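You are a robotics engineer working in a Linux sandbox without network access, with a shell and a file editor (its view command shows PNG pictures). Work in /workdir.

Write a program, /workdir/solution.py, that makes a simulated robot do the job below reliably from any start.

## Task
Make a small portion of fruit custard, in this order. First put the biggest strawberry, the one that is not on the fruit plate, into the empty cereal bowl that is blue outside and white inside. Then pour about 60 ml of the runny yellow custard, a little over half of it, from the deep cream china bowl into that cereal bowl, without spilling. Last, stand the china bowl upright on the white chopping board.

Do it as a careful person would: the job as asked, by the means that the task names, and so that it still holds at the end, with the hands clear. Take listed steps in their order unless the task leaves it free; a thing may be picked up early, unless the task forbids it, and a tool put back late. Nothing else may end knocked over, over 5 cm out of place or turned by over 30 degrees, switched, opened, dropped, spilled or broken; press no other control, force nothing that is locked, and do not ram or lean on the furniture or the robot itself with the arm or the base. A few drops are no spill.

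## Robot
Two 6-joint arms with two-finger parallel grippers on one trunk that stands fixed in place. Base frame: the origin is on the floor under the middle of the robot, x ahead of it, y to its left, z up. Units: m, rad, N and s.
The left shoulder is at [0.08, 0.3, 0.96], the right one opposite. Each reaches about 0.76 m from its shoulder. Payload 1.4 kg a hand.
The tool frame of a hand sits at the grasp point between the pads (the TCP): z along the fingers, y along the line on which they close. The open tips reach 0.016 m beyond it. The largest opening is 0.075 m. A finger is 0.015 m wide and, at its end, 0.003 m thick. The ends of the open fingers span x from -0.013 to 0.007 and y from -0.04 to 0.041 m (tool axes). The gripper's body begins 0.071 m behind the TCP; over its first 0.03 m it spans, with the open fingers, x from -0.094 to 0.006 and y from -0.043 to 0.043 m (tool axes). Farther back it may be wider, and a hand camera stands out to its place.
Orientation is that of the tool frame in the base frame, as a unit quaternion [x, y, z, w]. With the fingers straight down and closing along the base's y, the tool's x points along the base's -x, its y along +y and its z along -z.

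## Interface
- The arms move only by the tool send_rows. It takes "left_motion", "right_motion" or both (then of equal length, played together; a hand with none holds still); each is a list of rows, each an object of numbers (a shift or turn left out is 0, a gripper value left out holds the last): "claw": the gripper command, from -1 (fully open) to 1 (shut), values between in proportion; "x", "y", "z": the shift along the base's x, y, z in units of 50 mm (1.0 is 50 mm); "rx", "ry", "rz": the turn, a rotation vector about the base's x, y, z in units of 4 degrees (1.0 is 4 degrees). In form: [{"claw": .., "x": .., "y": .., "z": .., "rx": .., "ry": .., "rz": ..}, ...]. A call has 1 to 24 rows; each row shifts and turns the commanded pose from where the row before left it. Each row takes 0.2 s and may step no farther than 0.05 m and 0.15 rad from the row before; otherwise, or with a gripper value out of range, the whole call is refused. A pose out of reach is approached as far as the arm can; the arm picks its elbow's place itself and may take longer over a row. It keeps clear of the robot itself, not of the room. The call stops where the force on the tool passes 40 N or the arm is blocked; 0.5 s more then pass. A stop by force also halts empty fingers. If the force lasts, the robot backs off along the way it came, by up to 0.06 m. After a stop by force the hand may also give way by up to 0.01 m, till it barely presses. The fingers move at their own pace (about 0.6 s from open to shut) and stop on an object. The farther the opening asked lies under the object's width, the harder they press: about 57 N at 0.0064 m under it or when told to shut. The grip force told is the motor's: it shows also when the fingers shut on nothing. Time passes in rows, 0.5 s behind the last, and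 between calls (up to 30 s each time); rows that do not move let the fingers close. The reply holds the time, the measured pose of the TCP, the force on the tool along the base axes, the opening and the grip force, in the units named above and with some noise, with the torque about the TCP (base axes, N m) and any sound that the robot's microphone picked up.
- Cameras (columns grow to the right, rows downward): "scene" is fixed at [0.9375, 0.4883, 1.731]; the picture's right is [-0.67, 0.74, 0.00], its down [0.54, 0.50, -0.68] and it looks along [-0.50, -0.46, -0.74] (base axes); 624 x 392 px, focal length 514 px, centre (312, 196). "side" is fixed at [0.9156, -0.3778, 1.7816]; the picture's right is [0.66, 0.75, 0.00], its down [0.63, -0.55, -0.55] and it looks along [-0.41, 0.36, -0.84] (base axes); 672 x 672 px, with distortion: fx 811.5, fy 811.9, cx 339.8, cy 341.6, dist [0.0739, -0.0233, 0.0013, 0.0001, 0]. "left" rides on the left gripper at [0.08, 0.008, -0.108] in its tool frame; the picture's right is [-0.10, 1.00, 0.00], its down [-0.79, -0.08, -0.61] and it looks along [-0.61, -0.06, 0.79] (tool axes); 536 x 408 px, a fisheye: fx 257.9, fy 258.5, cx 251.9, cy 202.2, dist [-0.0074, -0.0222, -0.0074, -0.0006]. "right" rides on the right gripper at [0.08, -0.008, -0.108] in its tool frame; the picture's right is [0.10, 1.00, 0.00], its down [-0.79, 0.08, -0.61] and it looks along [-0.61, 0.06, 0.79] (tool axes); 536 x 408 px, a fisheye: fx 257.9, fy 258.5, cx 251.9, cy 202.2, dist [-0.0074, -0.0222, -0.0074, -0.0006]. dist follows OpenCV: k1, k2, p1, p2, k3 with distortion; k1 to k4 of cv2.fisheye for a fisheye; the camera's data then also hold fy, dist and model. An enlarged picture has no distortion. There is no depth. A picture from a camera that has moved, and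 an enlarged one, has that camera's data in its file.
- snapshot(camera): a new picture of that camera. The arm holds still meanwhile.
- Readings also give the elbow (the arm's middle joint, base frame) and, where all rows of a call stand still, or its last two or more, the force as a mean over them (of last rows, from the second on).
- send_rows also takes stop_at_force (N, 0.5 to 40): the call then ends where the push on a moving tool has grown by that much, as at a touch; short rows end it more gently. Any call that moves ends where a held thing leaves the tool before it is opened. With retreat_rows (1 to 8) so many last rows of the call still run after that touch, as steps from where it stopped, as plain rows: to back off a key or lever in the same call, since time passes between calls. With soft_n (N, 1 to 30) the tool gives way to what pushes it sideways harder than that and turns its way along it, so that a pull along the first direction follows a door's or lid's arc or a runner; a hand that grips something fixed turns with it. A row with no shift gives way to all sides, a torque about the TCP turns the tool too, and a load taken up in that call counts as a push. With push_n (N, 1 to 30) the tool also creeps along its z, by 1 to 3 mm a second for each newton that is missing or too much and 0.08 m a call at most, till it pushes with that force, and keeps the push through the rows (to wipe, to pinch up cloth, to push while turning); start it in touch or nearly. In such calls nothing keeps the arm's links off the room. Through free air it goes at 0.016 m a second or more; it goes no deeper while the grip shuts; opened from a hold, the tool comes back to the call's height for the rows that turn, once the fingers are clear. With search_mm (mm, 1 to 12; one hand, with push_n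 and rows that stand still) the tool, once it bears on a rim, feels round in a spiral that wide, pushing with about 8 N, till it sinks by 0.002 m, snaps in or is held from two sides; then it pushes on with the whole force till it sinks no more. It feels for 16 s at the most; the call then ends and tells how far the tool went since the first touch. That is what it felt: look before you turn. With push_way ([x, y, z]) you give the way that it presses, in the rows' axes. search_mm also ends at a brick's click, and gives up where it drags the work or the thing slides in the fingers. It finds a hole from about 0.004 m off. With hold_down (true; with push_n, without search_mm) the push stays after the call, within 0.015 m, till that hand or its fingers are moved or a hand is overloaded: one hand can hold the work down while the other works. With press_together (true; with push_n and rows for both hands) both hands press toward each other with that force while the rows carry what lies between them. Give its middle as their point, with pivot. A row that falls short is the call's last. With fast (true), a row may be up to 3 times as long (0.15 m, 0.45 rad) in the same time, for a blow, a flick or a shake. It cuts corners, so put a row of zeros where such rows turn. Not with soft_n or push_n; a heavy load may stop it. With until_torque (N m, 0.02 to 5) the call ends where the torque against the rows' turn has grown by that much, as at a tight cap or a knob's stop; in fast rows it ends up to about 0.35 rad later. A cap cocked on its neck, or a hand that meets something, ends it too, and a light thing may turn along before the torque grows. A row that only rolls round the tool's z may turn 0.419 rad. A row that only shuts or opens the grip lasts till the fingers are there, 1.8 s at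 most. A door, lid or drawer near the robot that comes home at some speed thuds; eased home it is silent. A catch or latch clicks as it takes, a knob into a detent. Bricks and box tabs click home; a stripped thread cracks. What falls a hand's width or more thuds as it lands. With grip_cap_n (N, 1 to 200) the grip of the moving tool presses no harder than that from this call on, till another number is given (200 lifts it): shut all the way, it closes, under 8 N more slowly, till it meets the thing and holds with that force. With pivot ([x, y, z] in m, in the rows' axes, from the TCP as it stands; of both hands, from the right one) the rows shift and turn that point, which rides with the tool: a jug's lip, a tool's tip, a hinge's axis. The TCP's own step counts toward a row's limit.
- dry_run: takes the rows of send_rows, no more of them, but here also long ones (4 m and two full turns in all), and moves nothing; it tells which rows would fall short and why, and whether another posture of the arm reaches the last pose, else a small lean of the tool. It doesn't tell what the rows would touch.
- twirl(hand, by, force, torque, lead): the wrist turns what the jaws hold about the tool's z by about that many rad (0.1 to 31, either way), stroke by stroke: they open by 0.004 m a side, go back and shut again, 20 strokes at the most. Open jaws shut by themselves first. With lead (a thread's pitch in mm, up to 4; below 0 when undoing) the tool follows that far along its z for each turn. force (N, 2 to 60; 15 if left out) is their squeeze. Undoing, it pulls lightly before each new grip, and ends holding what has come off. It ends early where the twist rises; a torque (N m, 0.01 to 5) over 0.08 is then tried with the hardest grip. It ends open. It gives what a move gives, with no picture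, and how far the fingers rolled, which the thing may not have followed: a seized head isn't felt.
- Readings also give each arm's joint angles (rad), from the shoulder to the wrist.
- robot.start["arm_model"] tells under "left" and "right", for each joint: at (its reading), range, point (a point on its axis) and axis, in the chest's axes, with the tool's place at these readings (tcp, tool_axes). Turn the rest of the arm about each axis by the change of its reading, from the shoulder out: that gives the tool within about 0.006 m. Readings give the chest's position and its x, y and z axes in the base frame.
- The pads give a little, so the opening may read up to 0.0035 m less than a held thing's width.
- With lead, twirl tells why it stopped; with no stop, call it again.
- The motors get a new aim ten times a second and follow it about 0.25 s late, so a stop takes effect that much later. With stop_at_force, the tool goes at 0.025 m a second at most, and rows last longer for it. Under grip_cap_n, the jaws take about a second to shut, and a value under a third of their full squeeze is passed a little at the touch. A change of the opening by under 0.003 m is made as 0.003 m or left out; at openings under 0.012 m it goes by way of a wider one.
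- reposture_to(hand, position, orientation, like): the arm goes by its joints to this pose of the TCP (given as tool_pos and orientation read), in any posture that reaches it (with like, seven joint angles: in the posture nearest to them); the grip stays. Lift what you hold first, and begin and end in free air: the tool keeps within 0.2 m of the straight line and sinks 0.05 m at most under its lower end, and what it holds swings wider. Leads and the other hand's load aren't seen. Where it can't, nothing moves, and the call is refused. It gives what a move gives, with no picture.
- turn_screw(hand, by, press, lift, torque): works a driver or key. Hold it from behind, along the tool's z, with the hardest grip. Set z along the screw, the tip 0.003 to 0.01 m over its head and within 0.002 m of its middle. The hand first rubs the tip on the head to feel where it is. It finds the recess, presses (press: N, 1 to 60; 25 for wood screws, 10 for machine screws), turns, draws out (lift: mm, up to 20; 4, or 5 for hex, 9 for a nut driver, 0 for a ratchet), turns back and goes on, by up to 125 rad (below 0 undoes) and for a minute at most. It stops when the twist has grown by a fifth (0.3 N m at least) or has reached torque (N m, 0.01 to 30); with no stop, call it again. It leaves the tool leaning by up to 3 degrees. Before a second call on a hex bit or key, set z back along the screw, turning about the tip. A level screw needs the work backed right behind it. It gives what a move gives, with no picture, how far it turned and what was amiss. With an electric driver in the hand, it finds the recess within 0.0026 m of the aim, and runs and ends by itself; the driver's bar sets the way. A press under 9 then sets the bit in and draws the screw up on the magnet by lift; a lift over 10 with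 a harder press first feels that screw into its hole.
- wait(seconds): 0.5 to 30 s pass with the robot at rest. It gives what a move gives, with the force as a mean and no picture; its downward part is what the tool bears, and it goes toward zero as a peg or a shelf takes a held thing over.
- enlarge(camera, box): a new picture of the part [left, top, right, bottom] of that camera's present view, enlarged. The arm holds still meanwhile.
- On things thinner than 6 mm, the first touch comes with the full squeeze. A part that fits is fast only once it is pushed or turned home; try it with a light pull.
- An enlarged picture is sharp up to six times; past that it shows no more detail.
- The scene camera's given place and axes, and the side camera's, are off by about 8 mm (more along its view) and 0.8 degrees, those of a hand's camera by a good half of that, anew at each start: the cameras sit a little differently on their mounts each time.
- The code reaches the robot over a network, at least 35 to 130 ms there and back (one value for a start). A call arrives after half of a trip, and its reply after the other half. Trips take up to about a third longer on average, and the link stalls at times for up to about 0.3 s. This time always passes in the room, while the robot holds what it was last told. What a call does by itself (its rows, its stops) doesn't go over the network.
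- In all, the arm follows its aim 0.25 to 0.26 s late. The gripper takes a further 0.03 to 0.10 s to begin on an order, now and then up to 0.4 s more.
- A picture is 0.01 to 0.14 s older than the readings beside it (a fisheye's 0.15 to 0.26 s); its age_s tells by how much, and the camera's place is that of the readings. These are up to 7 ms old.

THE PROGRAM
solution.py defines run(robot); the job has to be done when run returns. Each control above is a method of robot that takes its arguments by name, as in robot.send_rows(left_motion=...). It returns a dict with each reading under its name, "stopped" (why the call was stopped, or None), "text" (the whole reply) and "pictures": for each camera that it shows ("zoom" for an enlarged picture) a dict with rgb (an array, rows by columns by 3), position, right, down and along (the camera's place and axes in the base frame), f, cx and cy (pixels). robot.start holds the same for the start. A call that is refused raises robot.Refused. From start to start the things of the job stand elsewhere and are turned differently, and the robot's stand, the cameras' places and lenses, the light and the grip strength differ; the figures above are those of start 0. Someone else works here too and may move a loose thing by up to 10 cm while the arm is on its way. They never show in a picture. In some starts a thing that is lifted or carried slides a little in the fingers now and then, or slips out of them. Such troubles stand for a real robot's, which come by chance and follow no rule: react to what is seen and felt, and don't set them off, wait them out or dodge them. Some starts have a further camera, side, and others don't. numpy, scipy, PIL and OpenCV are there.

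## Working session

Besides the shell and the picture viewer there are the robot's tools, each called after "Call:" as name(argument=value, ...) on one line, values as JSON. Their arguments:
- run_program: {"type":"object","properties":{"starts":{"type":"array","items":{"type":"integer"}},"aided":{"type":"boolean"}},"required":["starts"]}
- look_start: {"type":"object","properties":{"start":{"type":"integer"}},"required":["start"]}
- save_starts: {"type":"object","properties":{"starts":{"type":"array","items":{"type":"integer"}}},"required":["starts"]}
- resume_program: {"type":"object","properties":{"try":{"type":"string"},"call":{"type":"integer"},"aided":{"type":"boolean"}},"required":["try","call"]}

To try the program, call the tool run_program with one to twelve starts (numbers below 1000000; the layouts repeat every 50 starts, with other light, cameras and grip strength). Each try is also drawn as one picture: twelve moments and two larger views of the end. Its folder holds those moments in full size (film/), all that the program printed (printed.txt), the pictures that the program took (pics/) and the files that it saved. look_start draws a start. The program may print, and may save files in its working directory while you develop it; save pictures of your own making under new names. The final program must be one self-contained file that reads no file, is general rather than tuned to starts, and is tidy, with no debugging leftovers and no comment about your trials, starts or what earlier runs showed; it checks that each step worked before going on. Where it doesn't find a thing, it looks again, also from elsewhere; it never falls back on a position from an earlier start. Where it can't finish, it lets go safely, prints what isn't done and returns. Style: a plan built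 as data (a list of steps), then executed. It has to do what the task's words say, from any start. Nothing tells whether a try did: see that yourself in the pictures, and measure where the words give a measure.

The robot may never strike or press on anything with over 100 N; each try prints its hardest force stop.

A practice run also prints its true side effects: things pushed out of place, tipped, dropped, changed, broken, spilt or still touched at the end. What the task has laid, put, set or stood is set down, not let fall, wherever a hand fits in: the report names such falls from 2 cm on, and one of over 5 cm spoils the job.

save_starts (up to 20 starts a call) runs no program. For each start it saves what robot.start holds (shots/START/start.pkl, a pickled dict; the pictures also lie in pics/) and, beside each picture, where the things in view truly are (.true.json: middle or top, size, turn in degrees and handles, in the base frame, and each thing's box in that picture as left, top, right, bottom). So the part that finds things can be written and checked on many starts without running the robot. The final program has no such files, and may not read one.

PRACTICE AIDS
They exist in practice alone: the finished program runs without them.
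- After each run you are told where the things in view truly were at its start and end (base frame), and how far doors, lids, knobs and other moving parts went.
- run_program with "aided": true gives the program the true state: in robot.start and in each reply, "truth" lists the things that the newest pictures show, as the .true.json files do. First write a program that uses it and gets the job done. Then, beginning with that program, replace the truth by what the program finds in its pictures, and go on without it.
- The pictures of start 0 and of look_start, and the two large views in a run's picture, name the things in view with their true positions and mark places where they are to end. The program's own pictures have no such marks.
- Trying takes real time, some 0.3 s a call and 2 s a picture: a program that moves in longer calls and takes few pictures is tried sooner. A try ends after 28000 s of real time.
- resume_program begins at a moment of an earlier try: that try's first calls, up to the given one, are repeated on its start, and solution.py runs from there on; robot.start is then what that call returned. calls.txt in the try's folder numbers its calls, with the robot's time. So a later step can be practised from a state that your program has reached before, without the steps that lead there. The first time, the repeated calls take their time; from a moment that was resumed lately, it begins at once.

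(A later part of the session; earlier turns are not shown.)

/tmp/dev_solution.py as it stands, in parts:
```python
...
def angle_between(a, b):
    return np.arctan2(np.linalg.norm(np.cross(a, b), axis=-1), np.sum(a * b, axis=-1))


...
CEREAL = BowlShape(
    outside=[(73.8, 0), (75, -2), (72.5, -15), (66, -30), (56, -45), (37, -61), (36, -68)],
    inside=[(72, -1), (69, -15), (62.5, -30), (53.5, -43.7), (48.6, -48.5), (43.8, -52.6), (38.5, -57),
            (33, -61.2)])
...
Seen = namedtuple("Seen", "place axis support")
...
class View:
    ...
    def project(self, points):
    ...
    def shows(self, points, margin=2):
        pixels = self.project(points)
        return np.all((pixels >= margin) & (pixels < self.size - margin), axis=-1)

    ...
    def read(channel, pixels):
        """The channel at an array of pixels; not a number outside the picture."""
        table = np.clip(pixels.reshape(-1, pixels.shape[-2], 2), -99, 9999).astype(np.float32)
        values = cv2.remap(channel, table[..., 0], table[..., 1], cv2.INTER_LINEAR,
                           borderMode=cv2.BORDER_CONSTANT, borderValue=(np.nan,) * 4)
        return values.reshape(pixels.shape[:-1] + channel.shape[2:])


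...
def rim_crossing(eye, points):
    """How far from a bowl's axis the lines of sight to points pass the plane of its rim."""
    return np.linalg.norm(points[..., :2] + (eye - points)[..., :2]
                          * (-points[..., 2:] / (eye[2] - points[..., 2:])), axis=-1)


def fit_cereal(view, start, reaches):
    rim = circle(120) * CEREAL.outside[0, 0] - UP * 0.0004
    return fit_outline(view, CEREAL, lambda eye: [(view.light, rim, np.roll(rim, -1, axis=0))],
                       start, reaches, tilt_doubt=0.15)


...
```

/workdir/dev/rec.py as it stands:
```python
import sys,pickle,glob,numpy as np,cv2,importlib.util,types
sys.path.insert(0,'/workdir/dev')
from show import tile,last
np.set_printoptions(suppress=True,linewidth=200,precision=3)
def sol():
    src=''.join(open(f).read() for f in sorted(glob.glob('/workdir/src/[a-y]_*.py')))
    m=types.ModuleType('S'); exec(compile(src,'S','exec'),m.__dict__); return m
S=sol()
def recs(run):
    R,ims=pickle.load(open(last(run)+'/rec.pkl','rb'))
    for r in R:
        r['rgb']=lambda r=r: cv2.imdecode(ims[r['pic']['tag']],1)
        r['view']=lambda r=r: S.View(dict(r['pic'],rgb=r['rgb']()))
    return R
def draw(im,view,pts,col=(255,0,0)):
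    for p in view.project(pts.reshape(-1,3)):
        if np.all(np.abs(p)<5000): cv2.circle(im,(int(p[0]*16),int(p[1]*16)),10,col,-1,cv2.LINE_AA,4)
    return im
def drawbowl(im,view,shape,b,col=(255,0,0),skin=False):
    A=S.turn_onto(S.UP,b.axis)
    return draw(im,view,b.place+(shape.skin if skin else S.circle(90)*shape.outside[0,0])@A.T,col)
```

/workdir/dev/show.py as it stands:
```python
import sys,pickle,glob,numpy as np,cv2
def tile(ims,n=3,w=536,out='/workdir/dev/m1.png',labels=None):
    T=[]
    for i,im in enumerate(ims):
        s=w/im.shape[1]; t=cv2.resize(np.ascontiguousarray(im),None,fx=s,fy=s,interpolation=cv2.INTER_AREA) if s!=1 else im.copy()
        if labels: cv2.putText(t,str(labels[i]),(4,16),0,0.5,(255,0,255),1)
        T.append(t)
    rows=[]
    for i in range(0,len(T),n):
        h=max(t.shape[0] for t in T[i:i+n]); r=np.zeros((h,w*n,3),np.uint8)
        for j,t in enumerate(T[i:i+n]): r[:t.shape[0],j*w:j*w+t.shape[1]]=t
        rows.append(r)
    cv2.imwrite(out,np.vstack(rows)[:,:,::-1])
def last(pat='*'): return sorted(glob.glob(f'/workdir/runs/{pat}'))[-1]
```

Call:
run_program(starts=[23558,27965,52378,15275,28156,24302,16738,23872,68857,558811,695509,129360], aided=true)

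```text
start 23558: the program ran to its end; ended at 207 s after 167 calls; force stops 0; side effects: none; picture: runs/042_start23558/film.png
truly, at the start (base frame, m): big strawberry middle [0.414, -0.075, 0.918], turned 47.0 degrees; cereal bowl middle [0.625, -0.105, 0.934], turned 89.0 degrees; deep china bowl middle [0.559, -0.3, 0.926], turned -102.0 degrees; chopping board top [0.509, 0.219, 0.912], turned 96.0 degrees; chopping board middle [0.509, 0.219, 0.906], turned 96.0 degrees; top counter drawer middle [0.632, -0.25, 0.771], slid to 0.0 (shut 0.0, open 0.475); spoon middle [0.682, -0.315, 0.909], turned 85.0 degrees; kitchen scale tare button middle [0.708, 0.289, 0.919], slid to -0.0 (shut 0.0, open 0.002); baking cupboard door middle [0.434, 0.363, 0.506], turned to 0.0 degrees (shut 0.0, open 108.0); second counter drawer middle [0.632, -0.25, 0.629], slid to 0.0 (shut 0.0, open 0.475)
truly, at the end (base frame, m): big strawberry middle [0.647, -0.101, 0.928], turned 33.0 degrees; cereal bowl middle [0.625, -0.105, 0.934], turned 89.0 degrees; deep china bowl middle [0.551, 0.155, 0.938], turned -67.0 degrees; chopping board top [0.509, 0.219, 0.912], turned 96.0 degrees; chopping board middle [0.509, 0.219, 0.906], turned 96.0 degrees; spoon middle [0.682, -0.315, 0.909], turned 85.0 degrees; top counter drawer middle [0.632, -0.25, 0.771], slid to 0.0 (shut 0.0, open 0.475); kitchen scale tare button middle [0.708, 0.289, 0.919], slid to -0.0 (shut 0.0, open 0.002)
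truly, parts that move: top counter drawer slides from 0 (shut) to 475 (open) mm: 0 at the start, 0 to 0 on the way, 0 at the end; kitchen scale tare button slides from 0 (shut) to 2 (open) mm: -0 at the start, -0 to -0 on the way, -0 at the end; baking cupboard door turns from 0 (shut) to 108 (open) degrees: 0 at the start, 0 to 0 on the way, 0 at the end; second counter drawer slides from 0 (shut) to 475 (open) mm: 0 at the start, 0 to 0 on the way, 0 at the end
Done, with about 58 ml of custard poured.

start 27965: the program ran to its end; ended at 206 s after 163 calls; force stops 0; side effects: none; picture: runs/042_start27965/film.png
truly, at the start (base frame, m): big strawberry middle [0.468, 0.062, 0.918], turned 60.0 degrees; cereal bowl middle [0.672, 0.03, 0.934], turned 171.0 degrees; deep china bowl middle [0.579, -0.267, 0.926], turned 157.0 degrees; chopping board top [0.58, 0.291, 0.912], turned 90.0 degrees; chopping board middle [0.58, 0.291, 0.906], turned 90.0 degrees; top counter drawer middle [0.682, -0.2, 0.771], slid to 0.0 (shut 0.0, open 0.475); spoon middle [0.732, -0.265, 0.909], turned 85.0 degrees; kitchen scale tare button middle [0.758, 0.339, 0.919], slid to -0.0 (shut 0.0, open 0.002); second counter drawer middle [0.682, -0.2, 0.629], slid to 0.0 (shut 0.0, open 0.475); baking cupboard door middle [0.484, 0.413, 0.506], turned to 0.0 degrees (shut 0.0, open 108.0)
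truly, at the end (base frame, m): big strawberry middle [0.66, 0.027, 0.928], turned 48.0 degrees; cereal bowl middle [0.639, 0.017, 0.934], turned 174.0 degrees; deep china bowl middle [0.545, 0.193, 0.938], turned -157.0 degrees; chopping board top [0.58, 0.291, 0.912], turned 90.0 degrees; chopping board middle [0.58, 0.291, 0.906], turned 90.0 degrees; spoon middle [0.732, -0.265, 0.909], turned 85.0 degrees; kitchen scale tare button middle [0.758, 0.339, 0.919], slid to -0.0 (shut 0.0, open 0.002); top counter drawer middle [0.682, -0.2, 0.771], slid to 0.0 (shut 0.0, open 0.475)
truly, parts that move: top counter drawer slides from 0 (shut) to 475 (open) mm: 0 at the start, 0 to 0 on the way, 0 at the end; kitchen scale tare button slides from 0 (shut) to 2 (open) mm: -0 at the start, -0 to -0 on the way, -0 at the end; second counter drawer slides from 0 (shut) to 475 (open) mm: 0 at the start, 0 to 0 on the way, 0 at the end; baking cupboard door turns from 0 (shut) to 108 (open) degrees: 0 at the start, 0 to 0 on the way, 0 at the end
Done, with about 56 ml of custard poured.

start 52378: the program ran to its end; ended at 98 s after 122 calls; force stops 0; side effects: none; picture: runs/042_start52378/film.png
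truly, at the start (base frame, m): big strawberry middle [0.413, -0.118, 0.918], turned -97.0 degrees; cereal bowl middle [0.613, -0.042, 0.934], turned 1.0 degrees; deep china bowl middle [0.446, -0.291, 0.926], turned -85.0 degrees; chopping board top [0.501, 0.277, 0.912], turned -106.0 degrees; chopping board middle [0.501, 0.277, 0.906], turned -106.0 degrees; top counter drawer middle [0.632, -0.25, 0.771], slid to 0.0 (shut 0.0, open 0.475); spoon middle [0.682, -0.315, 0.909], turned 85.0 degrees; kitchen scale tare button middle [0.708, 0.289, 0.919], slid to -0.0 (shut 0.0, open 0.002); baking cupboard door middle [0.434, 0.363, 0.506], turned to 0.0 degrees (shut 0.0, open 108.0); second counter drawer middle [0.632, -0.25, 0.629], slid to 0.0 (shut 0.0, open 0.475)
truly, at the end (base frame, m): big strawberry middle [0.637, -0.029, 0.93], turned -90.0 degrees; cereal bowl middle [0.613, -0.042, 0.934], turned 1.0 degrees; deep china bowl middle [0.446, -0.291, 0.926], turned -85.0 degrees; chopping board top [0.501, 0.277, 0.912], turned -106.0 degrees; chopping board middle [0.501, 0.277, 0.906], turned -106.0 degrees; kitchen scale tare button middle [0.708, 0.289, 0.919], slid to -0.0 (shut 0.0, open 0.002)
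truly, parts that move: top counter drawer slides from 0 (shut) to 475 (open) mm: 0 at the start, 0 to 0 on the way, 0 at the end; kitchen scale tare button slides from 0 (shut) to 2 (open) mm: -0 at the start, -0 to -0 on the way, -0 at the end; baking cupboard door turns from 0 (shut) to 108 (open) degrees: 0 at the start, 0 to 0 on the way, 0 at the end; second counter drawer slides from 0 (shut) to 475 (open) mm: 0 at the start, 0 to 0 on the way, 0 at the end
Trouble while trying to put the strawberry into the cereal bowl: the left hand gets no view of the cereal bowl.
Trouble while trying to put the strawberry into the cereal bowl: the right hand cannot reach the strawberry.
Trouble while trying to put the strawberry into the cereal bowl: the left hand gets no view of the cereal bowl.
Trouble while trying to put the strawberry into the cereal bowl: the right hand cannot reach the strawberry.
Trouble while trying to put the strawberry into the cereal bowl: the left hand gets no view of the cereal bowl.
Trouble while trying to put the strawberry into the cereal bowl: the right hand cannot reach the strawberry.
Trouble while trying to put the strawberry into the cereal bowl: the left hand gets no view of the cereal bowl.
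Trouble while trying to put the strawberry into the cereal bowl: the right hand cannot reach the strawberry.
Trouble while trying to put the strawberry into the cereal bowl: the left hand gets no view of the cereal bowl.
Not done: put the strawberry into the cereal bowl.
Not done: pour 60 ml of custard into the cereal bowl.
Not done: stand the china bowl on the chopping board.

start 15275: the program ran to its end; ended at 233 s after 193 calls; force stops 0; side effects: none; picture: runs/042_start15275/film.png
truly, at the start (base frame, m): big strawberry middle [0.58, -0.135, 0.918], turned 0.0 degrees; cereal bowl middle [0.689, 0.024, 0.934], turned -95.0 degrees; deep china bowl middle [0.436, -0.203, 0.926], turned 83.0 degrees; chopping board top [0.492, 0.361, 0.912], turned -106.0 degrees; chopping board middle [0.492, 0.361, 0.906], turned -106.0 degrees; top counter drawer middle [0.632, -0.2, 0.771], slid to 0.0 (shut 0.0, open 0.475); kitchen scale tare button middle [0.708, 0.339, 0.919], slid to -0.0 (shut 0.0, open 0.002); baking cupboard door middle [0.434, 0.413, 0.506], turned to 0.0 degrees (shut 0.0, open 108.0); spoon middle [0.682, -0.265, 0.909], turned 85.0 degrees
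truly, at the end (base frame, m): big strawberry middle [0.65, 0.021, 0.92], turned 180.0 degrees; cereal bowl middle [0.654, 0.012, 0.934], turned -94.0 degrees; deep china bowl middle [0.445, 0.291, 0.938], turned 126.0 degrees; chopping board top [0.492, 0.361, 0.912], turned -106.0 degrees; chopping board middle [0.492, 0.361, 0.906], turned -106.0 degrees; kitchen scale tare button middle [0.708, 0.339, 0.919], slid to -0.0 (shut 0.0, open 0.002)
truly, parts that move: top counter drawer slides from 0 (shut) to 475 (open) mm: 0 at the start, 0 to 0 on the way, 0 at the end; kitchen scale tare button slides from 0 (shut) to 2 (open) mm: -0 at the start, -0 to -0 on the way, -0 at the end; baking cupboard door turns from 0 (shut) to 108 (open) degrees: 0 at the start, 0 to 0 on the way, 0 at the end; second counter drawer slides from 0 (shut) to 475 (open) mm: 0 at the start, 0 to 0 on the way, 0 at the end
Done, with about 60 ml of custard poured.

start 28156: the program ran to its end; ended at 275 s after 240 calls; force stops 0; side effects: none; picture: runs/042_start28156/film.png
truly, at the start (base frame, m): big strawberry middle [0.463, 0.025, 0.918], turned 98.0 degrees; cereal bowl middle [0.662, -0.04, 0.934], turned -101.0 degrees; deep china bowl middle [0.581, -0.257, 0.926], turned 147.0 degrees; chopping board top [0.553, 0.35, 0.912], turned -178.0 degrees; chopping board middle [0.553, 0.35, 0.906], turned -178.0 degrees; top counter drawer middle [0.682, -0.2, 0.771], slid to 0.0 (shut 0.0, open 0.475); spoon middle [0.732, -0.265, 0.909], turned 85.0 degrees; second counter drawer middle [0.682, -0.2, 0.629], slid to 0.0 (shut 0.0, open 0.475); baking cupboard door middle [0.484, 0.413, 0.506], turned to 0.0 degrees (shut 0.0, open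 108.0)
truly, at the end (base frame, m): big strawberry middle [0.655, -0.045, 0.92], turned 124.0 degrees; cereal bowl middle [0.662, -0.04, 0.934], turned -101.0 degrees; deep china bowl middle [0.53, 0.316, 0.938], turned -150.0 degrees; chopping board top [0.553, 0.35, 0.912], turned -178.0 degrees; chopping board middle [0.553, 0.35, 0.906], turned -178.0 degrees; spoon middle [0.732, -0.265, 0.909], turned 85.0 degrees; top counter drawer middle [0.682, -0.2, 0.771], slid to 0.0 (shut 0.0, open 0.475)
truly, parts that move: top counter drawer slides from 0 (shut) to 475 (open) mm: 0 at the start, 0 to 0 on the way, 0 at the end; second counter drawer slides from 0 (shut) to 475 (open) mm: 0 at the start, 0 to 0 on the way, 0 at the end; baking cupboard door turns from 0 (shut) to 108 (open) degrees: 0 at the start, 0 to 0 on the way, 0 at the end; kitchen scale tare button slides from 0 (shut) to 2 (open) mm: -0 at the start, -0 to -0 on the way, -0 at the end
Done, with about 58 ml of custard poured.

start 24302: the program ran to its end; ended at 215 s after 187 calls; force stops 0; side effects: none; picture: runs/042_start24302/film.png
truly, at the start (base frame, m): big strawberry middle [0.556, -0.012, 0.918], turned 117.0 degrees; cereal bowl middle [0.707, -0.028, 0.934], turned -98.0 degrees; deep china bowl middle [0.557, -0.237, 0.926], turned -50.0 degrees; chopping board top [0.615, 0.234, 0.912], turned -81.0 degrees; chopping board middle [0.615, 0.234, 0.906], turned -81.0 degrees; top counter drawer middle [0.732, -0.25, 0.771], slid to 0.0 (shut 0.0, open 0.475); spoon middle [0.782, -0.315, 0.909], turned 85.0 degrees; baking cupboard door middle [0.534, 0.363, 0.506], turned to 0.0 degrees (shut 0.0, open 108.0); kitchen scale tare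 button middle [0.808, 0.289, 0.919], slid to -0.0 (shut 0.0, open 0.002); second counter drawer middle [0.732, -0.25, 0.629], slid to 0.0 (shut 0.0, open 0.475)
truly, at the end (base frame, m): big strawberry middle [0.692, -0.029, 0.927], turned 120.0 degrees; cereal bowl middle [0.672, -0.036, 0.934], turned -97.0 degrees; deep china bowl middle [0.594, 0.146, 0.938], turned -24.0 degrees; chopping board top [0.615, 0.234, 0.912], turned -81.0 degrees; chopping board middle [0.615, 0.234, 0.906], turned -81.0 degrees; spoon middle [0.782, -0.315, 0.909], turned 85.0 degrees
truly, parts that move: top counter drawer slides from 0 (shut) to 475 (open) mm: 0 at the start, 0 to 0 on the way, 0 at the end; baking cupboard door turns from 0 (shut) to 108 (open) degrees: 0 at the start, 0 to 0 on the way, 0 at the end; kitchen scale tare button slides from 0 (shut) to 2 (open) mm: -0 at the start, -0 to -0 on the way, -0 at the end; second counter drawer slides from 0 (shut) to 475 (open) mm: 0 at the start, 0 to 0 on the way, 0 at the end
Done, with about 58 ml of custard poured.

start 16738: the program ran to its end; ended at 198 s after 168 calls; force stops 0; side effects: none; picture: runs/042_start16738/film.png
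truly, at the start (base frame, m): big strawberry middle [0.478, 0.003, 0.918], turned 164.0 degrees; cereal bowl middle [0.608, -0.131, 0.934], turned -90.0 degrees; deep china bowl middle [0.503, -0.309, 0.926], turned 160.0 degrees; chopping board top [0.513, 0.317, 0.912], turned -74.0 degrees; chopping board middle [0.513, 0.317, 0.906], turned -74.0 degrees; top counter drawer middle [0.632, -0.25, 0.771], slid to 0.0 (shut 0.0, open 0.475); spoon middle [0.682, -0.315, 0.909], turned 85.0 degrees; kitchen scale tare button middle [0.708, 0.289, 0.919], slid to -0.0 (shut 0.0, open 0.002); baking cupboard door middle [0.434, 0.363, 0.506], turned to 0.0 degrees (shut 0.0, open 108.0); second counter drawer middle [0.632, -0.25, 0.629], slid to 0.0 (shut 0.0, open 0.475)
truly, at the end (base frame, m): big strawberry middle [0.609, -0.131, 0.926], turned 144.0 degrees; cereal bowl middle [0.608, -0.131, 0.934], turned -90.0 degrees; deep china bowl middle [0.519, 0.23, 0.938], turned -146.0 degrees; chopping board top [0.513, 0.317, 0.912], turned -74.0 degrees; chopping board middle [0.513, 0.317, 0.906], turned -74.0 degrees; spoon middle [0.682, -0.315, 0.909], turned 85.0 degrees; top counter drawer middle [0.632, -0.25, 0.771], slid to 0.0 (shut 0.0, open 0.475); kitchen scale tare button middle [0.708, 0.289, 0.919], slid to -0.0 (shut 0.0, open 0.002)
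truly, parts that move: top counter drawer slides from 0 (shut) to 475 (open) mm: 0 at the start, 0 to 0 on the way, 0 at the end; kitchen scale tare button slides from 0 (shut) to 2 (open) mm: -0 at the start, -0 to -0 on the way, -0 at the end; baking cupboard door turns from 0 (shut) to 108 (open) degrees: 0 at the start, 0 to 0 on the way, 0 at the end; second counter drawer slides from 0 (shut) to 475 (open) mm: 0 at the start, 0 to 0 on the way, 0 at the end
Done, with about 60 ml of custard poured.

start 23872: the program ran to its end; ended at 272 s after 239 calls; force stops 0; side effects: spilled 9 ml or g; something was spilt; picture: runs/042_start23872/film.png
truly, at the start (base frame, m): big strawberry middle [0.431, -0.16, 0.918], turned -71.0 degrees; cereal bowl middle [0.592, -0.095, 0.934], turned -90.0 degrees; deep china bowl middle [0.508, -0.285, 0.926], turned -131.0 degrees; chopping board top [0.497, 0.149, 0.912], turned 93.0 degrees; chopping board middle [0.497, 0.149, 0.906], turned 93.0 degrees; top counter drawer middle [0.632, -0.25, 0.771], slid to 0.0 (shut 0.0, open 0.475); spoon middle [0.682, -0.315, 0.909], turned 85.0 degrees; baking cupboard door middle [0.434, 0.363, 0.506], turned to 0.0 degrees (shut 0.0, open 108.0); second counter drawer middle [0.632, -0.25, 0.629], slid to 0.0 (shut 0.0, open 0.475)
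truly, at the end (base frame, m): big strawberry middle [0.609, -0.085, 0.926], turned -65.0 degrees; cereal bowl middle [0.592, -0.095, 0.934], turned -90.0 degrees; deep china bowl middle [0.529, 0.097, 0.938], turned -97.0 degrees; chopping board top [0.497, 0.149, 0.912], turned 93.0 degrees; chopping board middle [0.497, 0.149, 0.906], turned 93.0 degrees; spoon middle [0.682, -0.315, 0.909], turned 85.0 degrees; top counter drawer middle [0.632, -0.25, 0.771], slid to 0.0 (shut 0.0, open 0.475)
truly, parts that move: top counter drawer slides from 0 (shut) to 475 (open) mm: 0 at the start, 0 to 0 on the way, 0 at the end; baking cupboard door turns from 0 (shut) to 108 (open) degrees: 0 at the start, 0 to 0 on the way, 0 at the end; second counter drawer slides from 0 (shut) to 475 (open) mm: 0 at the start, 0 to 0 on the way, 0 at the end
Trouble while trying to pour 60 ml of custard into the cereal bowl: the right arm was stopped: stopped in row 5 (right hand): the held thing left the tool; the commanded pose is now the measured one.
Done, with about 57 ml of custard poured.

start 68857: the program ran to its end; ended at 224 s after 197 calls; force stops 0; side effects: none; picture: runs/042_start68857/film.png
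truly, at the start (base frame, m): big strawberry middle [0.448, -0.128, 0.918], turned -61.0 degrees; cereal bowl middle [0.601, -0.051, 0.934], turned -98.0 degrees; deep china bowl middle [0.536, -0.261, 0.926], turned -146.0 degrees; chopping board top [0.483, 0.222, 0.912], turned -79.0 degrees; chopping board middle [0.483, 0.222, 0.906], turned -79.0 degrees; top counter drawer middle [0.632, -0.25, 0.771], slid to 0.0 (shut 0.0, open 0.475); spoon middle [0.682, -0.315, 0.909], turned 85.0 degrees; kitchen scale tare button middle [0.708, 0.289, 0.919], slid to -0.0 (shut 0.0, open 0.002); baking cupboard door middle [0.434, 0.363, 0.506], turned to 0.0 degrees (shut 0.0, open 108.0); second counter drawer middle [0.632, -0.25, 0.629], slid to 0.0 (shut 0.0, open 0.475)
truly, at the end (base frame, m): big strawberry middle [0.604, -0.066, 0.925], turned -131.0 degrees; cereal bowl middle [0.601, -0.051, 0.934], turned -97.0 degrees; deep china bowl middle [0.487, 0.168, 0.938], turned -122.0 degrees; chopping board top [0.483, 0.222, 0.912], turned -79.0 degrees; chopping board middle [0.483, 0.222, 0.906], turned -79.0 degrees; spoon middle [0.682, -0.315, 0.909], turned 85.0 degrees; top counter drawer middle [0.632, -0.25, 0.771], slid to 0.0 (shut 0.0, open 0.475); kitchen scale tare button middle [0.708, 0.289, 0.919], slid to -0.0 (shut 0.0, open 0.002)
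truly, parts that move: top counter drawer slides from 0 (shut) to 475 (open) mm: 0 at the start, 0 to 0 on the way, 0 at the end; kitchen scale tare button slides from 0 (shut) to 2 (open) mm: -0 at the start, -0 to -0 on the way, -0 at the end; baking cupboard door turns from 0 (shut) to 108 (open) degrees: 0 at the start, 0 to 0 on the way, 0 at the end; second counter drawer slides from 0 (shut) to 475 (open) mm: 0 at the start, 0 to 0 on the way, 0 at the end
Done, with about 62 ml of custard poured.

start 558811: the program ran to its end; ended at 162 s after 150 calls; force stops 1, the hardest at 40 N; side effects: none; picture: runs/042_start558811/film.png
truly, at the start (base frame, m): big strawberry middle [0.463, 0.007, 0.918], turned -122.0 degrees; cereal bowl middle [0.724, 0.017, 0.934], turned 79.0 degrees; deep china bowl middle [0.613, -0.214, 0.926], turned -54.0 degrees; chopping board top [0.583, 0.285, 0.912], turned 99.0 degrees; chopping board middle [0.583, 0.285, 0.906], turned 99.0 degrees; top counter drawer middle [0.682, -0.2, 0.771], slid to 0.0 (shut 0.0, open 0.475); spoon middle [0.732, -0.265, 0.909], turned 85.0 degrees; kitchen scale tare button middle [0.758, 0.339, 0.919], slid to -0.0 (shut 0.0, open 0.002); second counter drawer middle [0.682, -0.2, 0.629], slid to 0.0 (shut 0.0, open 0.475); baking cupboard door middle [0.484, 0.413, 0.506], turned to 0.0 degrees (shut 0.0, open 108.0)
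truly, at the end (base frame, m): big strawberry middle [0.463, 0.007, 0.918], turned -122.0 degrees; cereal bowl middle [0.72, 0.009, 0.934], turned 79.0 degrees; deep china bowl middle [0.612, -0.274, 0.926], turned 18.0 degrees; chopping board top [0.583, 0.285, 0.912], turned 99.0 degrees; chopping board middle [0.583, 0.285, 0.906], turned 99.0 degrees; spoon middle [0.732, -0.265, 0.909], turned 85.0 degrees; kitchen scale tare button middle [0.758, 0.339, 0.919], slid to -0.0 (shut 0.0, open 0.002); top counter drawer middle [0.682, -0.2, 0.771], slid to 0.0 (shut 0.0, open 0.475)
truly, parts that move: top counter drawer slides from 0 (shut) to 475 (open) mm: 0 at the start, 0 to 0 on the way, 0 at the end; kitchen scale tare button slides from 0 (shut) to 2 (open) mm: -0 at the start, -0 to -0 on the way, -0 at the end; second counter drawer slides from 0 (shut) to 475 (open) mm: 0 at the start, 0 to 0 on the way, 0 at the end; baking cupboard door turns from 0 (shut) to 108 (open) degrees: 0 at the start, 0 to 0 on the way, 0 at the end
Trouble while trying to put the strawberry into the cereal bowl: the cereal bowl does not stay where it is seen.
Trouble while trying to put the strawberry into the cereal bowl: the cereal bowl does not stay where it is seen.
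Trouble while trying to put the strawberry into the cereal bowl: the right hand cannot reach the bowl's rim.
Trouble while trying to put the strawberry into the cereal bowl: the left hand gets no view of the cereal bowl.
Trouble while trying to put the strawberry into the cereal bowl: the right hand cannot reach the bowl's rim.
Trouble while trying to put the strawberry into the cereal bowl: the left hand gets no view of the cereal bowl.
Trouble while trying to put the strawberry into the cereal bowl: the right arm was stopped: stopped in row 13 (right hand): the force on the tool passed its limit at 40 N (the readings are from after the stop); the commanded pose is now the measured one.
Trouble while trying to put the strawberry into the cereal bowl: the left hand gets no view of the cereal bowl.
Not done: put the strawberry into the cereal bowl.
Not done: pour 60 ml of custard into the cereal bowl.
Not done: stand the china bowl on the chopping board.

start 695509: the program ran to its end; ended at 215 s after 183 calls; force stops 0; side effects: none; picture: runs/042_start695509/film.png
truly, at the start (base frame, m): big strawberry middle [0.514, -0.128, 0.918], turned 7.0 degrees; cereal bowl middle [0.691, -0.077, 0.934], turned 180.0 degrees; deep china bowl middle [0.625, -0.37, 0.926], turned -96.0 degrees; chopping board top [0.607, 0.276, 0.912], turned -89.0 degrees; chopping board middle [0.607, 0.276, 0.906], turned -89.0 degrees; top counter drawer middle [0.682, -0.3, 0.771], slid to 0.0 (shut 0.0, open 0.475); spoon middle [0.732, -0.365, 0.909], turned 85.0 degrees; kitchen scale tare button middle [0.758, 0.239, 0.919], slid to -0.0 (shut 0.0, open 0.002); second counter drawer middle [0.682, -0.3, 0.629], slid to 0.0 (shut 0.0, open 0.475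); baking cupboard door middle [0.484, 0.313, 0.506], turned to 0.0 degrees (shut 0.0, open 108.0); glass sugar bowl middle [0.82, -0.238, 0.926], turned -90.0 degrees; kitchen scale middle [0.84, 0.3, 0.909], turned -86.0 degrees
truly, at the end (base frame, m): big strawberry middle [0.707, -0.068, 0.926], turned 0.0 degrees; cereal bowl middle [0.688, -0.075, 0.934], turned 177.0 degrees; deep china bowl middle [0.586, 0.233, 0.938], turned -35.0 degrees; chopping board top [0.607, 0.276, 0.912], turned -89.0 degrees; chopping board middle [0.607, 0.276, 0.906], turned -89.0 degrees; spoon middle [0.732, -0.365, 0.909], turned 85.0 degrees; top counter drawer middle [0.682, -0.3, 0.771], slid to 0.0 (shut 0.0, open 0.475); kitchen scale tare button middle [0.758, 0.239, 0.919], slid to -0.0 (shut 0.0, open 0.002)
truly, parts that move: top counter drawer slides from 0 (shut) to 475 (open) mm: 0 at the start, 0 to 0 on the way, 0 at the end; kitchen scale tare button slides from 0 (shut) to 2 (open) mm: -0 at the start, -0 to -0 on the way, -0 at the end; second counter drawer slides from 0 (shut) to 475 (open) mm: 0 at the start, 0 to 0 on the way, 0 at the end; baking cupboard door turns from 0 (shut) to 108 (open) degrees: 0 at the start, 0 to 0 on the way, 0 at the end
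Done, with about 61 ml of custard poured.

start 129360: the program ran to its end; ended at 198 s after 159 calls; force stops 0; side effects: none; picture: runs/042_start129360/film.png
truly, at the start (base frame, m): big strawberry middle [0.465, -0.183, 0.918], turned 156.0 degrees; cereal bowl middle [0.642, -0.145, 0.934], turned -90.0 degrees; deep china bowl middle [0.531, -0.306, 0.926], turned -17.0 degrees; chopping board top [0.557, 0.106, 0.912], turned 98.0 degrees; chopping board middle [0.557, 0.106, 0.906], turned 98.0 degrees; kitchen scale tare button middle [0.758, 0.239, 0.919], slid to -0.0 (shut 0.0, open 0.002); top counter drawer middle [0.682, -0.3, 0.771], slid to 0.0 (shut 0.0, open 0.475); baking cupboard door middle [0.484, 0.313, 0.506], turned to 0.0 degrees (shut 0.0, open 108.0); spoon middle [0.732, -0.365, 0.909], turned 85.0 degrees; kitchen scale middle [0.84, 0.3, 0.909], turned -86.0 degrees
truly, at the end (base frame, m): big strawberry middle [0.665, -0.139, 0.927], turned 143.0 degrees; cereal bowl middle [0.642, -0.145, 0.934], turned -90.0 degrees; deep china bowl middle [0.588, 0.052, 0.938], turned 20.0 degrees; chopping board top [0.557, 0.106, 0.912], turned 99.0 degrees; chopping board middle [0.557, 0.106, 0.906], turned 99.0 degrees; kitchen scale tare button middle [0.758, 0.239, 0.919], slid to -0.0 (shut 0.0, open 0.002)
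truly, parts that move: kitchen scale tare button slides from 0 (shut) to 2 (open) mm: -0 at the start, -0 to -0 on the way, -0 at the end; top counter drawer slides from 0 (shut) to 475 (open) mm: 0 at the start, 0 to 0 on the way, 0 at the end; baking cupboard door turns from 0 (shut) to 108 (open) degrees: 0 at the start, 0 to 0 on the way, 0 at the end; second counter drawer slides from 0 (shut) to 475 (open) mm: 0 at the start, 0 to 0 on the way, 0 at the end
Done, with about 58 ml of custard poured.
```

```bash
cd /workdir; grep -n -A16 "align_cameras" runs/042_start52378/log.txt | cut -c1-170 | head -40; python - <<'E'
import sys; sys.path.insert(0,'dev')
from show import *
import os
d='runs/042_start52378/pics/'
L=sorted(f for f in os.listdir(d) if f.endswith('.png') and ('left' in f or 'zoom' in f))
print(L[:8])
tile([cv2.imread(d+x)[:,:,::-1] for x in L[:3]],3,480,labels=L)
E
```

```text
['000_left.png', '048_left.png', '051_left.png', '054_left.png', '057_left.png', '065_left.png', '068_left.png', '071_left.png']
```

View /workdir/dev/m1.png

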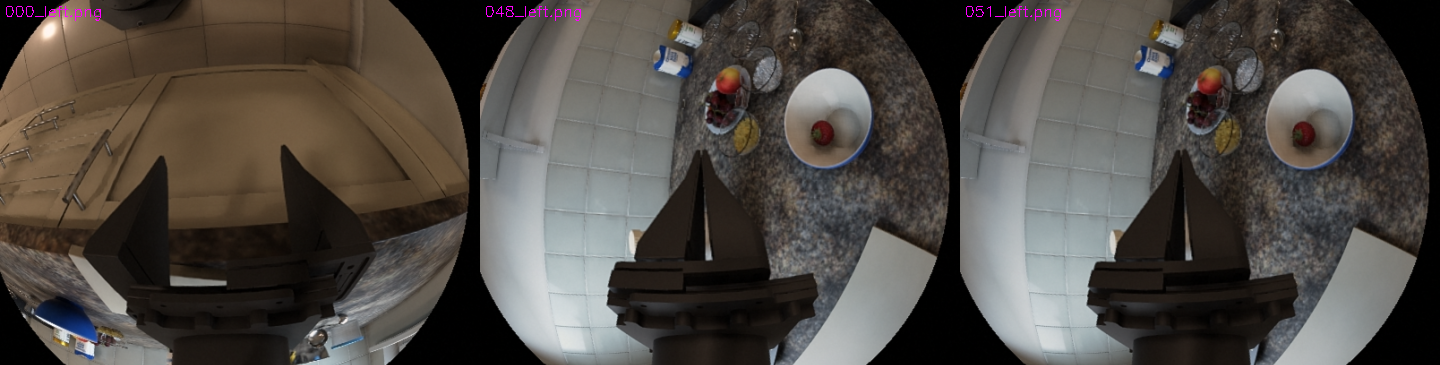

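```bash
cd /workdir && cat > dev/t71.py <<'E'
import sys; sys.path.insert(0,'dev')
from rec import *
from functools import partial
R=[r for r in recs(sys.argv[1]) if r['f']=='find_cereal' and sys.argv[2] in r['pic']['tag']]
for r in R[:int(sys.argv[3])]:
    v=r['view'](); near=r['args'][0]
    print(r['pic']['tag'],'eye',v.position,'near',near,'out',r['out'],'truth',r['truth'][0])
    for first in (0,2):
        b=S.fit_cereal(v,S.Seen(near,S.UP,0),(0.016,0.010,0.005,0.003,0.002)[first:])
        points=b.place+S.CEREAL.skin
        ins=(S.rim_crossing(v.position-b.place,S.CEREAL.skin)>S.CEREAL.radius+0.002)&v.shows(points)
        blue=v.read(v.blue,v.project(points))[ins]
        print('   ',b.place,'tilt %.1f sup %.2f'%(S.angle_between(b.axis,S.UP)/S.DEG,b.support),'n',len(blue),'blue share %.2f'%(np.mean(blue>0.15) if len(blue) else -1))
E
python dev/t71.py 042_start52378 left 2; grep -n "find_cereal.*left\|swing.*left" runs/042_start52378/log.txt | head -4 | cut -c1-150
```

```text
041_left eye [0.481 0.08  1.233] near [ 0.617 -0.043  0.968] out None truth [ 0.613 -0.042  0.934]
    [ 0.603 -0.029  0.942] tilt 63.2 sup 1.00 n 0 blue share -1.00
    [ 0.622 -0.043  0.961] tilt 2.7 sup 0.32 n 23 blue share 0.00
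044_left eye [0.482 0.08  1.233] near [ 0.617 -0.043  0.968] out None truth [ 0.613 -0.042  0.934]
    [ 0.602 -0.028  0.941] tilt 62.9 sup 1.00 n 0 blue share -1.00
    [ 0.617 -0.039  0.973] tilt 5.1 sup 0.23 n 21 blue share 0.00
52:  57.7   swing (calls 40-40) left at [592.5 64.9 1158.3] dq [-0.01 -0.01 -0.01  0.03  0.01 -0.01]
53:  57.7      find_cereal 041_left None
56:  57.7      find_cereal 044_left None
59:  57.7      find_cereal 047_left None
```

```bash
cd /workdir && grep -v "fit_\|level_by" runs/042_start558811/log.txt | cut -c1-175 | head -75
```

```text
   0.0 cwd /workdir/runs/042_start558811
   0.0 STEP find the things call 0
   0.0      find_board 001_scene [584.0 292.0 912.0] tilt 90.0 sup 1.07 err [1.0 7.0 0.0] truetilt 0
   0.0      find_berry 001_scene [460.5 15.4 919.3] tilt 0.0 sup 1.00 err [-2.5 8.4 1.3] truetilt 0
   0.0      find_cereal 001_scene [727.7 25.6 981.6] tilt 0.6 sup 1.00 err [3.7 8.6 13.6] truetilt 0
   0.0      find_china 001_scene [619.7 -197.0 973.2] tilt 1.5 sup 0.99 err [6.7 17.0 22.2] truetilt 0
   0.0 STEP result True
   0.0 STEP put the strawberry into the cereal bowl call 1
   0.0   before open [396.7 -299.9 885.6] w 0.0749  TRUE big straw [463.0 7.0 918.0] tilt 0  TRUE china [613.0 -214.0 926.0] tilt 0  TRUE cereal bowl [724.0 17.0 934.0] tilt 0
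   2.5     rim_grip_pose [714.8 -48.2 958.0] pitch 65 roll 16 rel [-7.5 -69.6 -10.0]
   7.4   swing (calls 4-4) right at [650.2 -75.6 1041.6] dq [-0.   -0.01 -0.01  0.02 -0.01 -0.  ]
   9.0   settle (calls 5-6) right to [651.3 -72.6 1038.0] miss [0.7 0.9 -0.5] [-0.1 -0.3 -0.3] elbow 1.07
   9.0      find_cereal 007_right [728.9 22.0 971.2] tilt 6.0 sup 0.72 err [4.9 5.0 3.2] truetilt 0
   9.0     rim_grip_pose [721.7 -54.8 958.0] pitch 65 roll 16 rel [-8.3 -69.5 -10.0]
  10.0   swing (calls 8-8) right at [656.5 -75.0 1038.8] dq [ 0.    0.   -0.01  0.01 -0.   -0.  ]
  10.7   settle (calls 9-9) right to [657.9 -78.4 1038.0] miss [0.5 -1.3 0.7] [0.1 0.  0. ] elbow 1.07
  10.7      find_cereal 010_right [731.6 12.0 967.8] tilt 0.4 sup 0.81 err [7.6 -5.0 -0.2] truetilt 0
  10.7      find_china 011_scene [620.0 -196.5 973.9] tilt 1.7 sup 0.86 err [7.0 17.5 22.9] truetilt 0
  10.7     rim_grip_pose [723.5 -57.5 958.0] pitch 65 roll 16 rel [-8.7 -69.5 -10.0]
  13.8   settle (calls 12-13) right to [694.5 -68.0 1014.0] miss [-0.2 0.0 1.9] [ 0.1 -0.1 -0.3] elbow 0.79
  13.8      find_cereal 014_right [711.8 15.2 971.4] tilt 1.0 sup 0.62 err [-12.2 -1.8 3.4] truetilt 0
  15.6     rim_grip_pose [704.4 -55.1 958.0] pitch 61 roll 16 rel [-7.6 -69.6 -10.0]
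  16.7   swing (calls 16-16) right at [642.0 -79.1 1036.2] dq [ 0.    0.    0.   -0.01  0.   -0.01]
  17.4   settle (calls 17-17) right to [640.9 -79.2 1038.0] miss [-0.3 0.6 -2.0] [0.1 0.1 0. ] elbow 1.07
  17.4      find_cereal 018_right [729.7 10.3 966.3] tilt 1.1 sup 0.95 err [5.7 -6.7 -1.7] truetilt 0
  17.4      find_china 019_scene [619.8 -196.8 973.4] tilt 1.7 sup 0.97 err [6.8 17.2 22.4] truetilt 0
  17.4     rim_grip_pose [720.6 -58.0 958.0] pitch 65 roll 16 rel [-8.6 -69.5 -10.0]
  20.8   settle (calls 20-21) right to [691.7 -68.6 1014.0] miss [1.8 -0.5 2.1] [ 0.2 -0.2 -0.2] elbow 0.80
  20.8      find_cereal 022_right [705.7 15.6 970.4] tilt 1.2 sup 0.62 err [-18.3 -1.4 2.4] truetilt 0
  22.7     rim_grip_pose [698.8 -54.9 958.0] pitch 61 roll 16 rel [-7.4 -69.6 -10.0]
  23.7   swing (calls 24-24) right at [636.6 -80.4 1038.0] dq [ 0.   -0.    0.01 -0.02  0.02 -0.  ]
  24.5   settle (calls 25-25) right to [635.3 -79.2 1038.0] miss [-1.1 0.6 -1.5] [-0.   0.2  0.3] elbow 1.11
  24.5      find_cereal 026_right [728.8 11.7 966.1] tilt 1.3 sup 0.97 err [4.8 -5.3 -1.9] truetilt 0
  24.5     rim_grip_pose [719.6 -56.5 958.0] pitch 65 roll 16 rel [-8.4 -69.5 -10.0]
  25.9   swing (calls 27-27) right at [651.7 -80.4 1050.3] dq [-0.   -0.02  0.    0.02 -0.01  0.01]
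  26.9   settle (calls 28-28) right to [655.8 -80.0 1038.0] miss [0.9 -0.2 -2.8] [-0.2  0.4  0.1] elbow 1.07
  26.9      find_cereal 029_right [730.9 14.6 967.1] tilt 0.2 sup 0.75 err [6.9 -2.4 -0.9] truetilt 0
  26.9      find_china 030_scene [620.4 -195.9 974.8] tilt 1.8 sup 0.83 err [7.4 18.1 23.8] truetilt 0
  26.9     rim_grip_pose [722.6 -55.1 958.0] pitch 65 roll 16 rel [-8.4 -69.5 -10.0]
  30.0   settle (calls 31-32) right to [693.7 -65.8 1014.0] miss [0.0 1.1 1.1] [-0.1 -0.1  0. ] elbow 0.78
  30.0      find_cereal 033_right [696.8 14.6 970.1] tilt 1.3 sup 0.57 err [-27.2 -2.4 2.1] truetilt 0
  31.8     rim_grip_pose [690.7 -55.4 958.0] pitch 61 roll 16 rel [-7.0 -69.6 -10.0]
  33.0   swing (calls 35-35) right at [629.6 -81.8 1037.2] dq [-0.    0.    0.01 -0.02  0.   -0.01]
  35.8   swing (calls 36-36) right at [367.8 -298.7 1037.2] dq [ 0.   -0.   -0.01  0.   -0.    0.01]
  43.3   shut (calls 38-38) left at [399.7 299.2 1007.8] width 0.0000 force 0.0 TRUE big straw [463.0 7.0 918.0] tilt 0 TRUE china [613.0 -214.0 926.0] tilt 0
  47.9   swing (calls 39-39) left at [647.4 132.6 1162.2] dq [-0.01 -0.02  0.02  0.    0.   -0.01]
  47.9      find_cereal 040_left [718.8 15.6 980.8] tilt 3.3 sup 1.00 err [-5.2 -1.4 12.8] truetilt 0
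  47.9      berry_in 041_left False
  47.9   before open [367.4 -299.2 1036.9] w 0.0381  TRUE big straw [463.0 7.0 918.0] tilt 0  TRUE china [613.0 -214.0 926.0] tilt 0  TRUE cereal bowl [724.0 17.0 934.0] tilt 
  49.5     rim_grip_pose [701.0 -55.3 958.0] pitch 61 roll 16 rel [-7.5 -69.6 -10.0]
  52.3   swing (calls 43-43) right at [630.8 -83.4 1042.6] dq [-0.   -0.03  0.01  0.02 -0.01 -0.01]
  53.1   settle (calls 44-44) right to [637.5 -79.6 1038.0] miss [0.6 0.3 2.5] [ 0.2 -0.4  0.1] elbow 1.06
  53.1      find_cereal 045_right [730.2 13.5 968.4] tilt 1.5 sup 0.94 err [6.2 -3.5 0.4] truetilt 0
  53.1      find_china 046_scene [619.9 -196.6 973.8] tilt 1.7 sup 0.97 err [6.9 17.4 22.8] truetilt 0
  53.1     rim_grip_pose [720.2 -55.2 958.0] pitch 65 roll 16 rel [-8.3 -69.5 -10.0]
  56.1   settle (calls 47-47) right to [691.3 -65.9 1014.0] miss [0.1 1.6 -1.1] [ 0.3 -0.1 -0.3] elbow 0.82
  56.1      find_cereal 048_right [709.2 17.5 970.2] tilt 0.9 sup 0.64 err [-14.8 0.5 2.2] truetilt 0
  57.9     rim_grip_pose [702.3 -52.7 958.0] pitch 61 roll 16 rel [-7.3 -69.6 -10.0]
  58.8   swing (calls 50-50) right at [641.8 -77.3 1038.2] dq [ 0.    0.    0.   -0.01  0.01 -0.01]
  59.5   settle (calls 51-51) right to [638.8 -77.1 1038.0] miss [-1.1 0.2 -3.4] [-0.3  0.5  0.1] elbow 1.07
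  59.5      find_cereal 052_right [728.1 12.9 966.7] tilt 0.7 sup 0.96 err [4.1 -4.1 -1.3] truetilt 0
  59.5      find_china 053_scene [620.1 -196.3 974.2] tilt 1.7 sup 0.97 err [7.1 17.7 23.2] truetilt 0
  59.5     rim_grip_pose [719.3 -55.9 958.0] pitch 65 roll 16 rel [-8.3 -69.5 -10.0]
  63.4   settle (calls 54-55) right to [690.4 -66.6 1014.0] miss [-0.6 0.7 -2.3] [0.  0.3 0.3] elbow 0.83
  63.4      find_cereal 056_right [708.0 13.4 970.4] tilt 0.7 sup 0.59 err [-16.0 -3.6 2.4] truetilt 0
  65.2     rim_grip_pose [700.6 -56.6 958.0] pitch 61 roll 16 rel [-7.6 -69.6 -10.0]
  66.0   swing (calls 58-58) right at [638.6 -80.3 1039.0] dq [ 0.    0.   -0.   -0.01  0.01 -0.01]
  67.8   settle (calls 59-60) right to [637.1 -80.8 1038.0] miss [-1.4 -0.1 -3.6] [-0.1  0.7  0. ] elbow 1.09
  67.8      find_cereal 061_right [729.9 9.6 965.8] tilt 0.8 sup 0.97 err [5.9 -7.4 -2.2] truetilt 0
  67.8     rim_grip_pose [720.7 -59.1 958.0] pitch 65 roll 16 rel [-8.7 -69.5 -10.0]
  69.4   swing (calls 62-62) right at [653.3 -83.2 1056.6] dq [ 0.   -0.03  0.    0.   -0.    0.01]
  70.4   settle (calls 63-63) right to [656.8 -82.4 1038.0] miss [1.1 0.2 -1.4] [ 0.2 -0.   0.1] elbow 1.09
  70.4      find_cereal 064_right [730.7 12.5 967.8] tilt 0.1 sup 0.72 err [6.7 -4.5 -0.2] truetilt 0
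  70.4      find_china 065_scene [620.6 -195.6 975.3] tilt 1.8 sup 0.83 err [7.6 18.4 24.3] truetilt 0
  70.4     rim_grip_pose [722.2 -57.1 958.0] pitch 65 roll 16 rel [-8.6 -69.5 -10.0]
```

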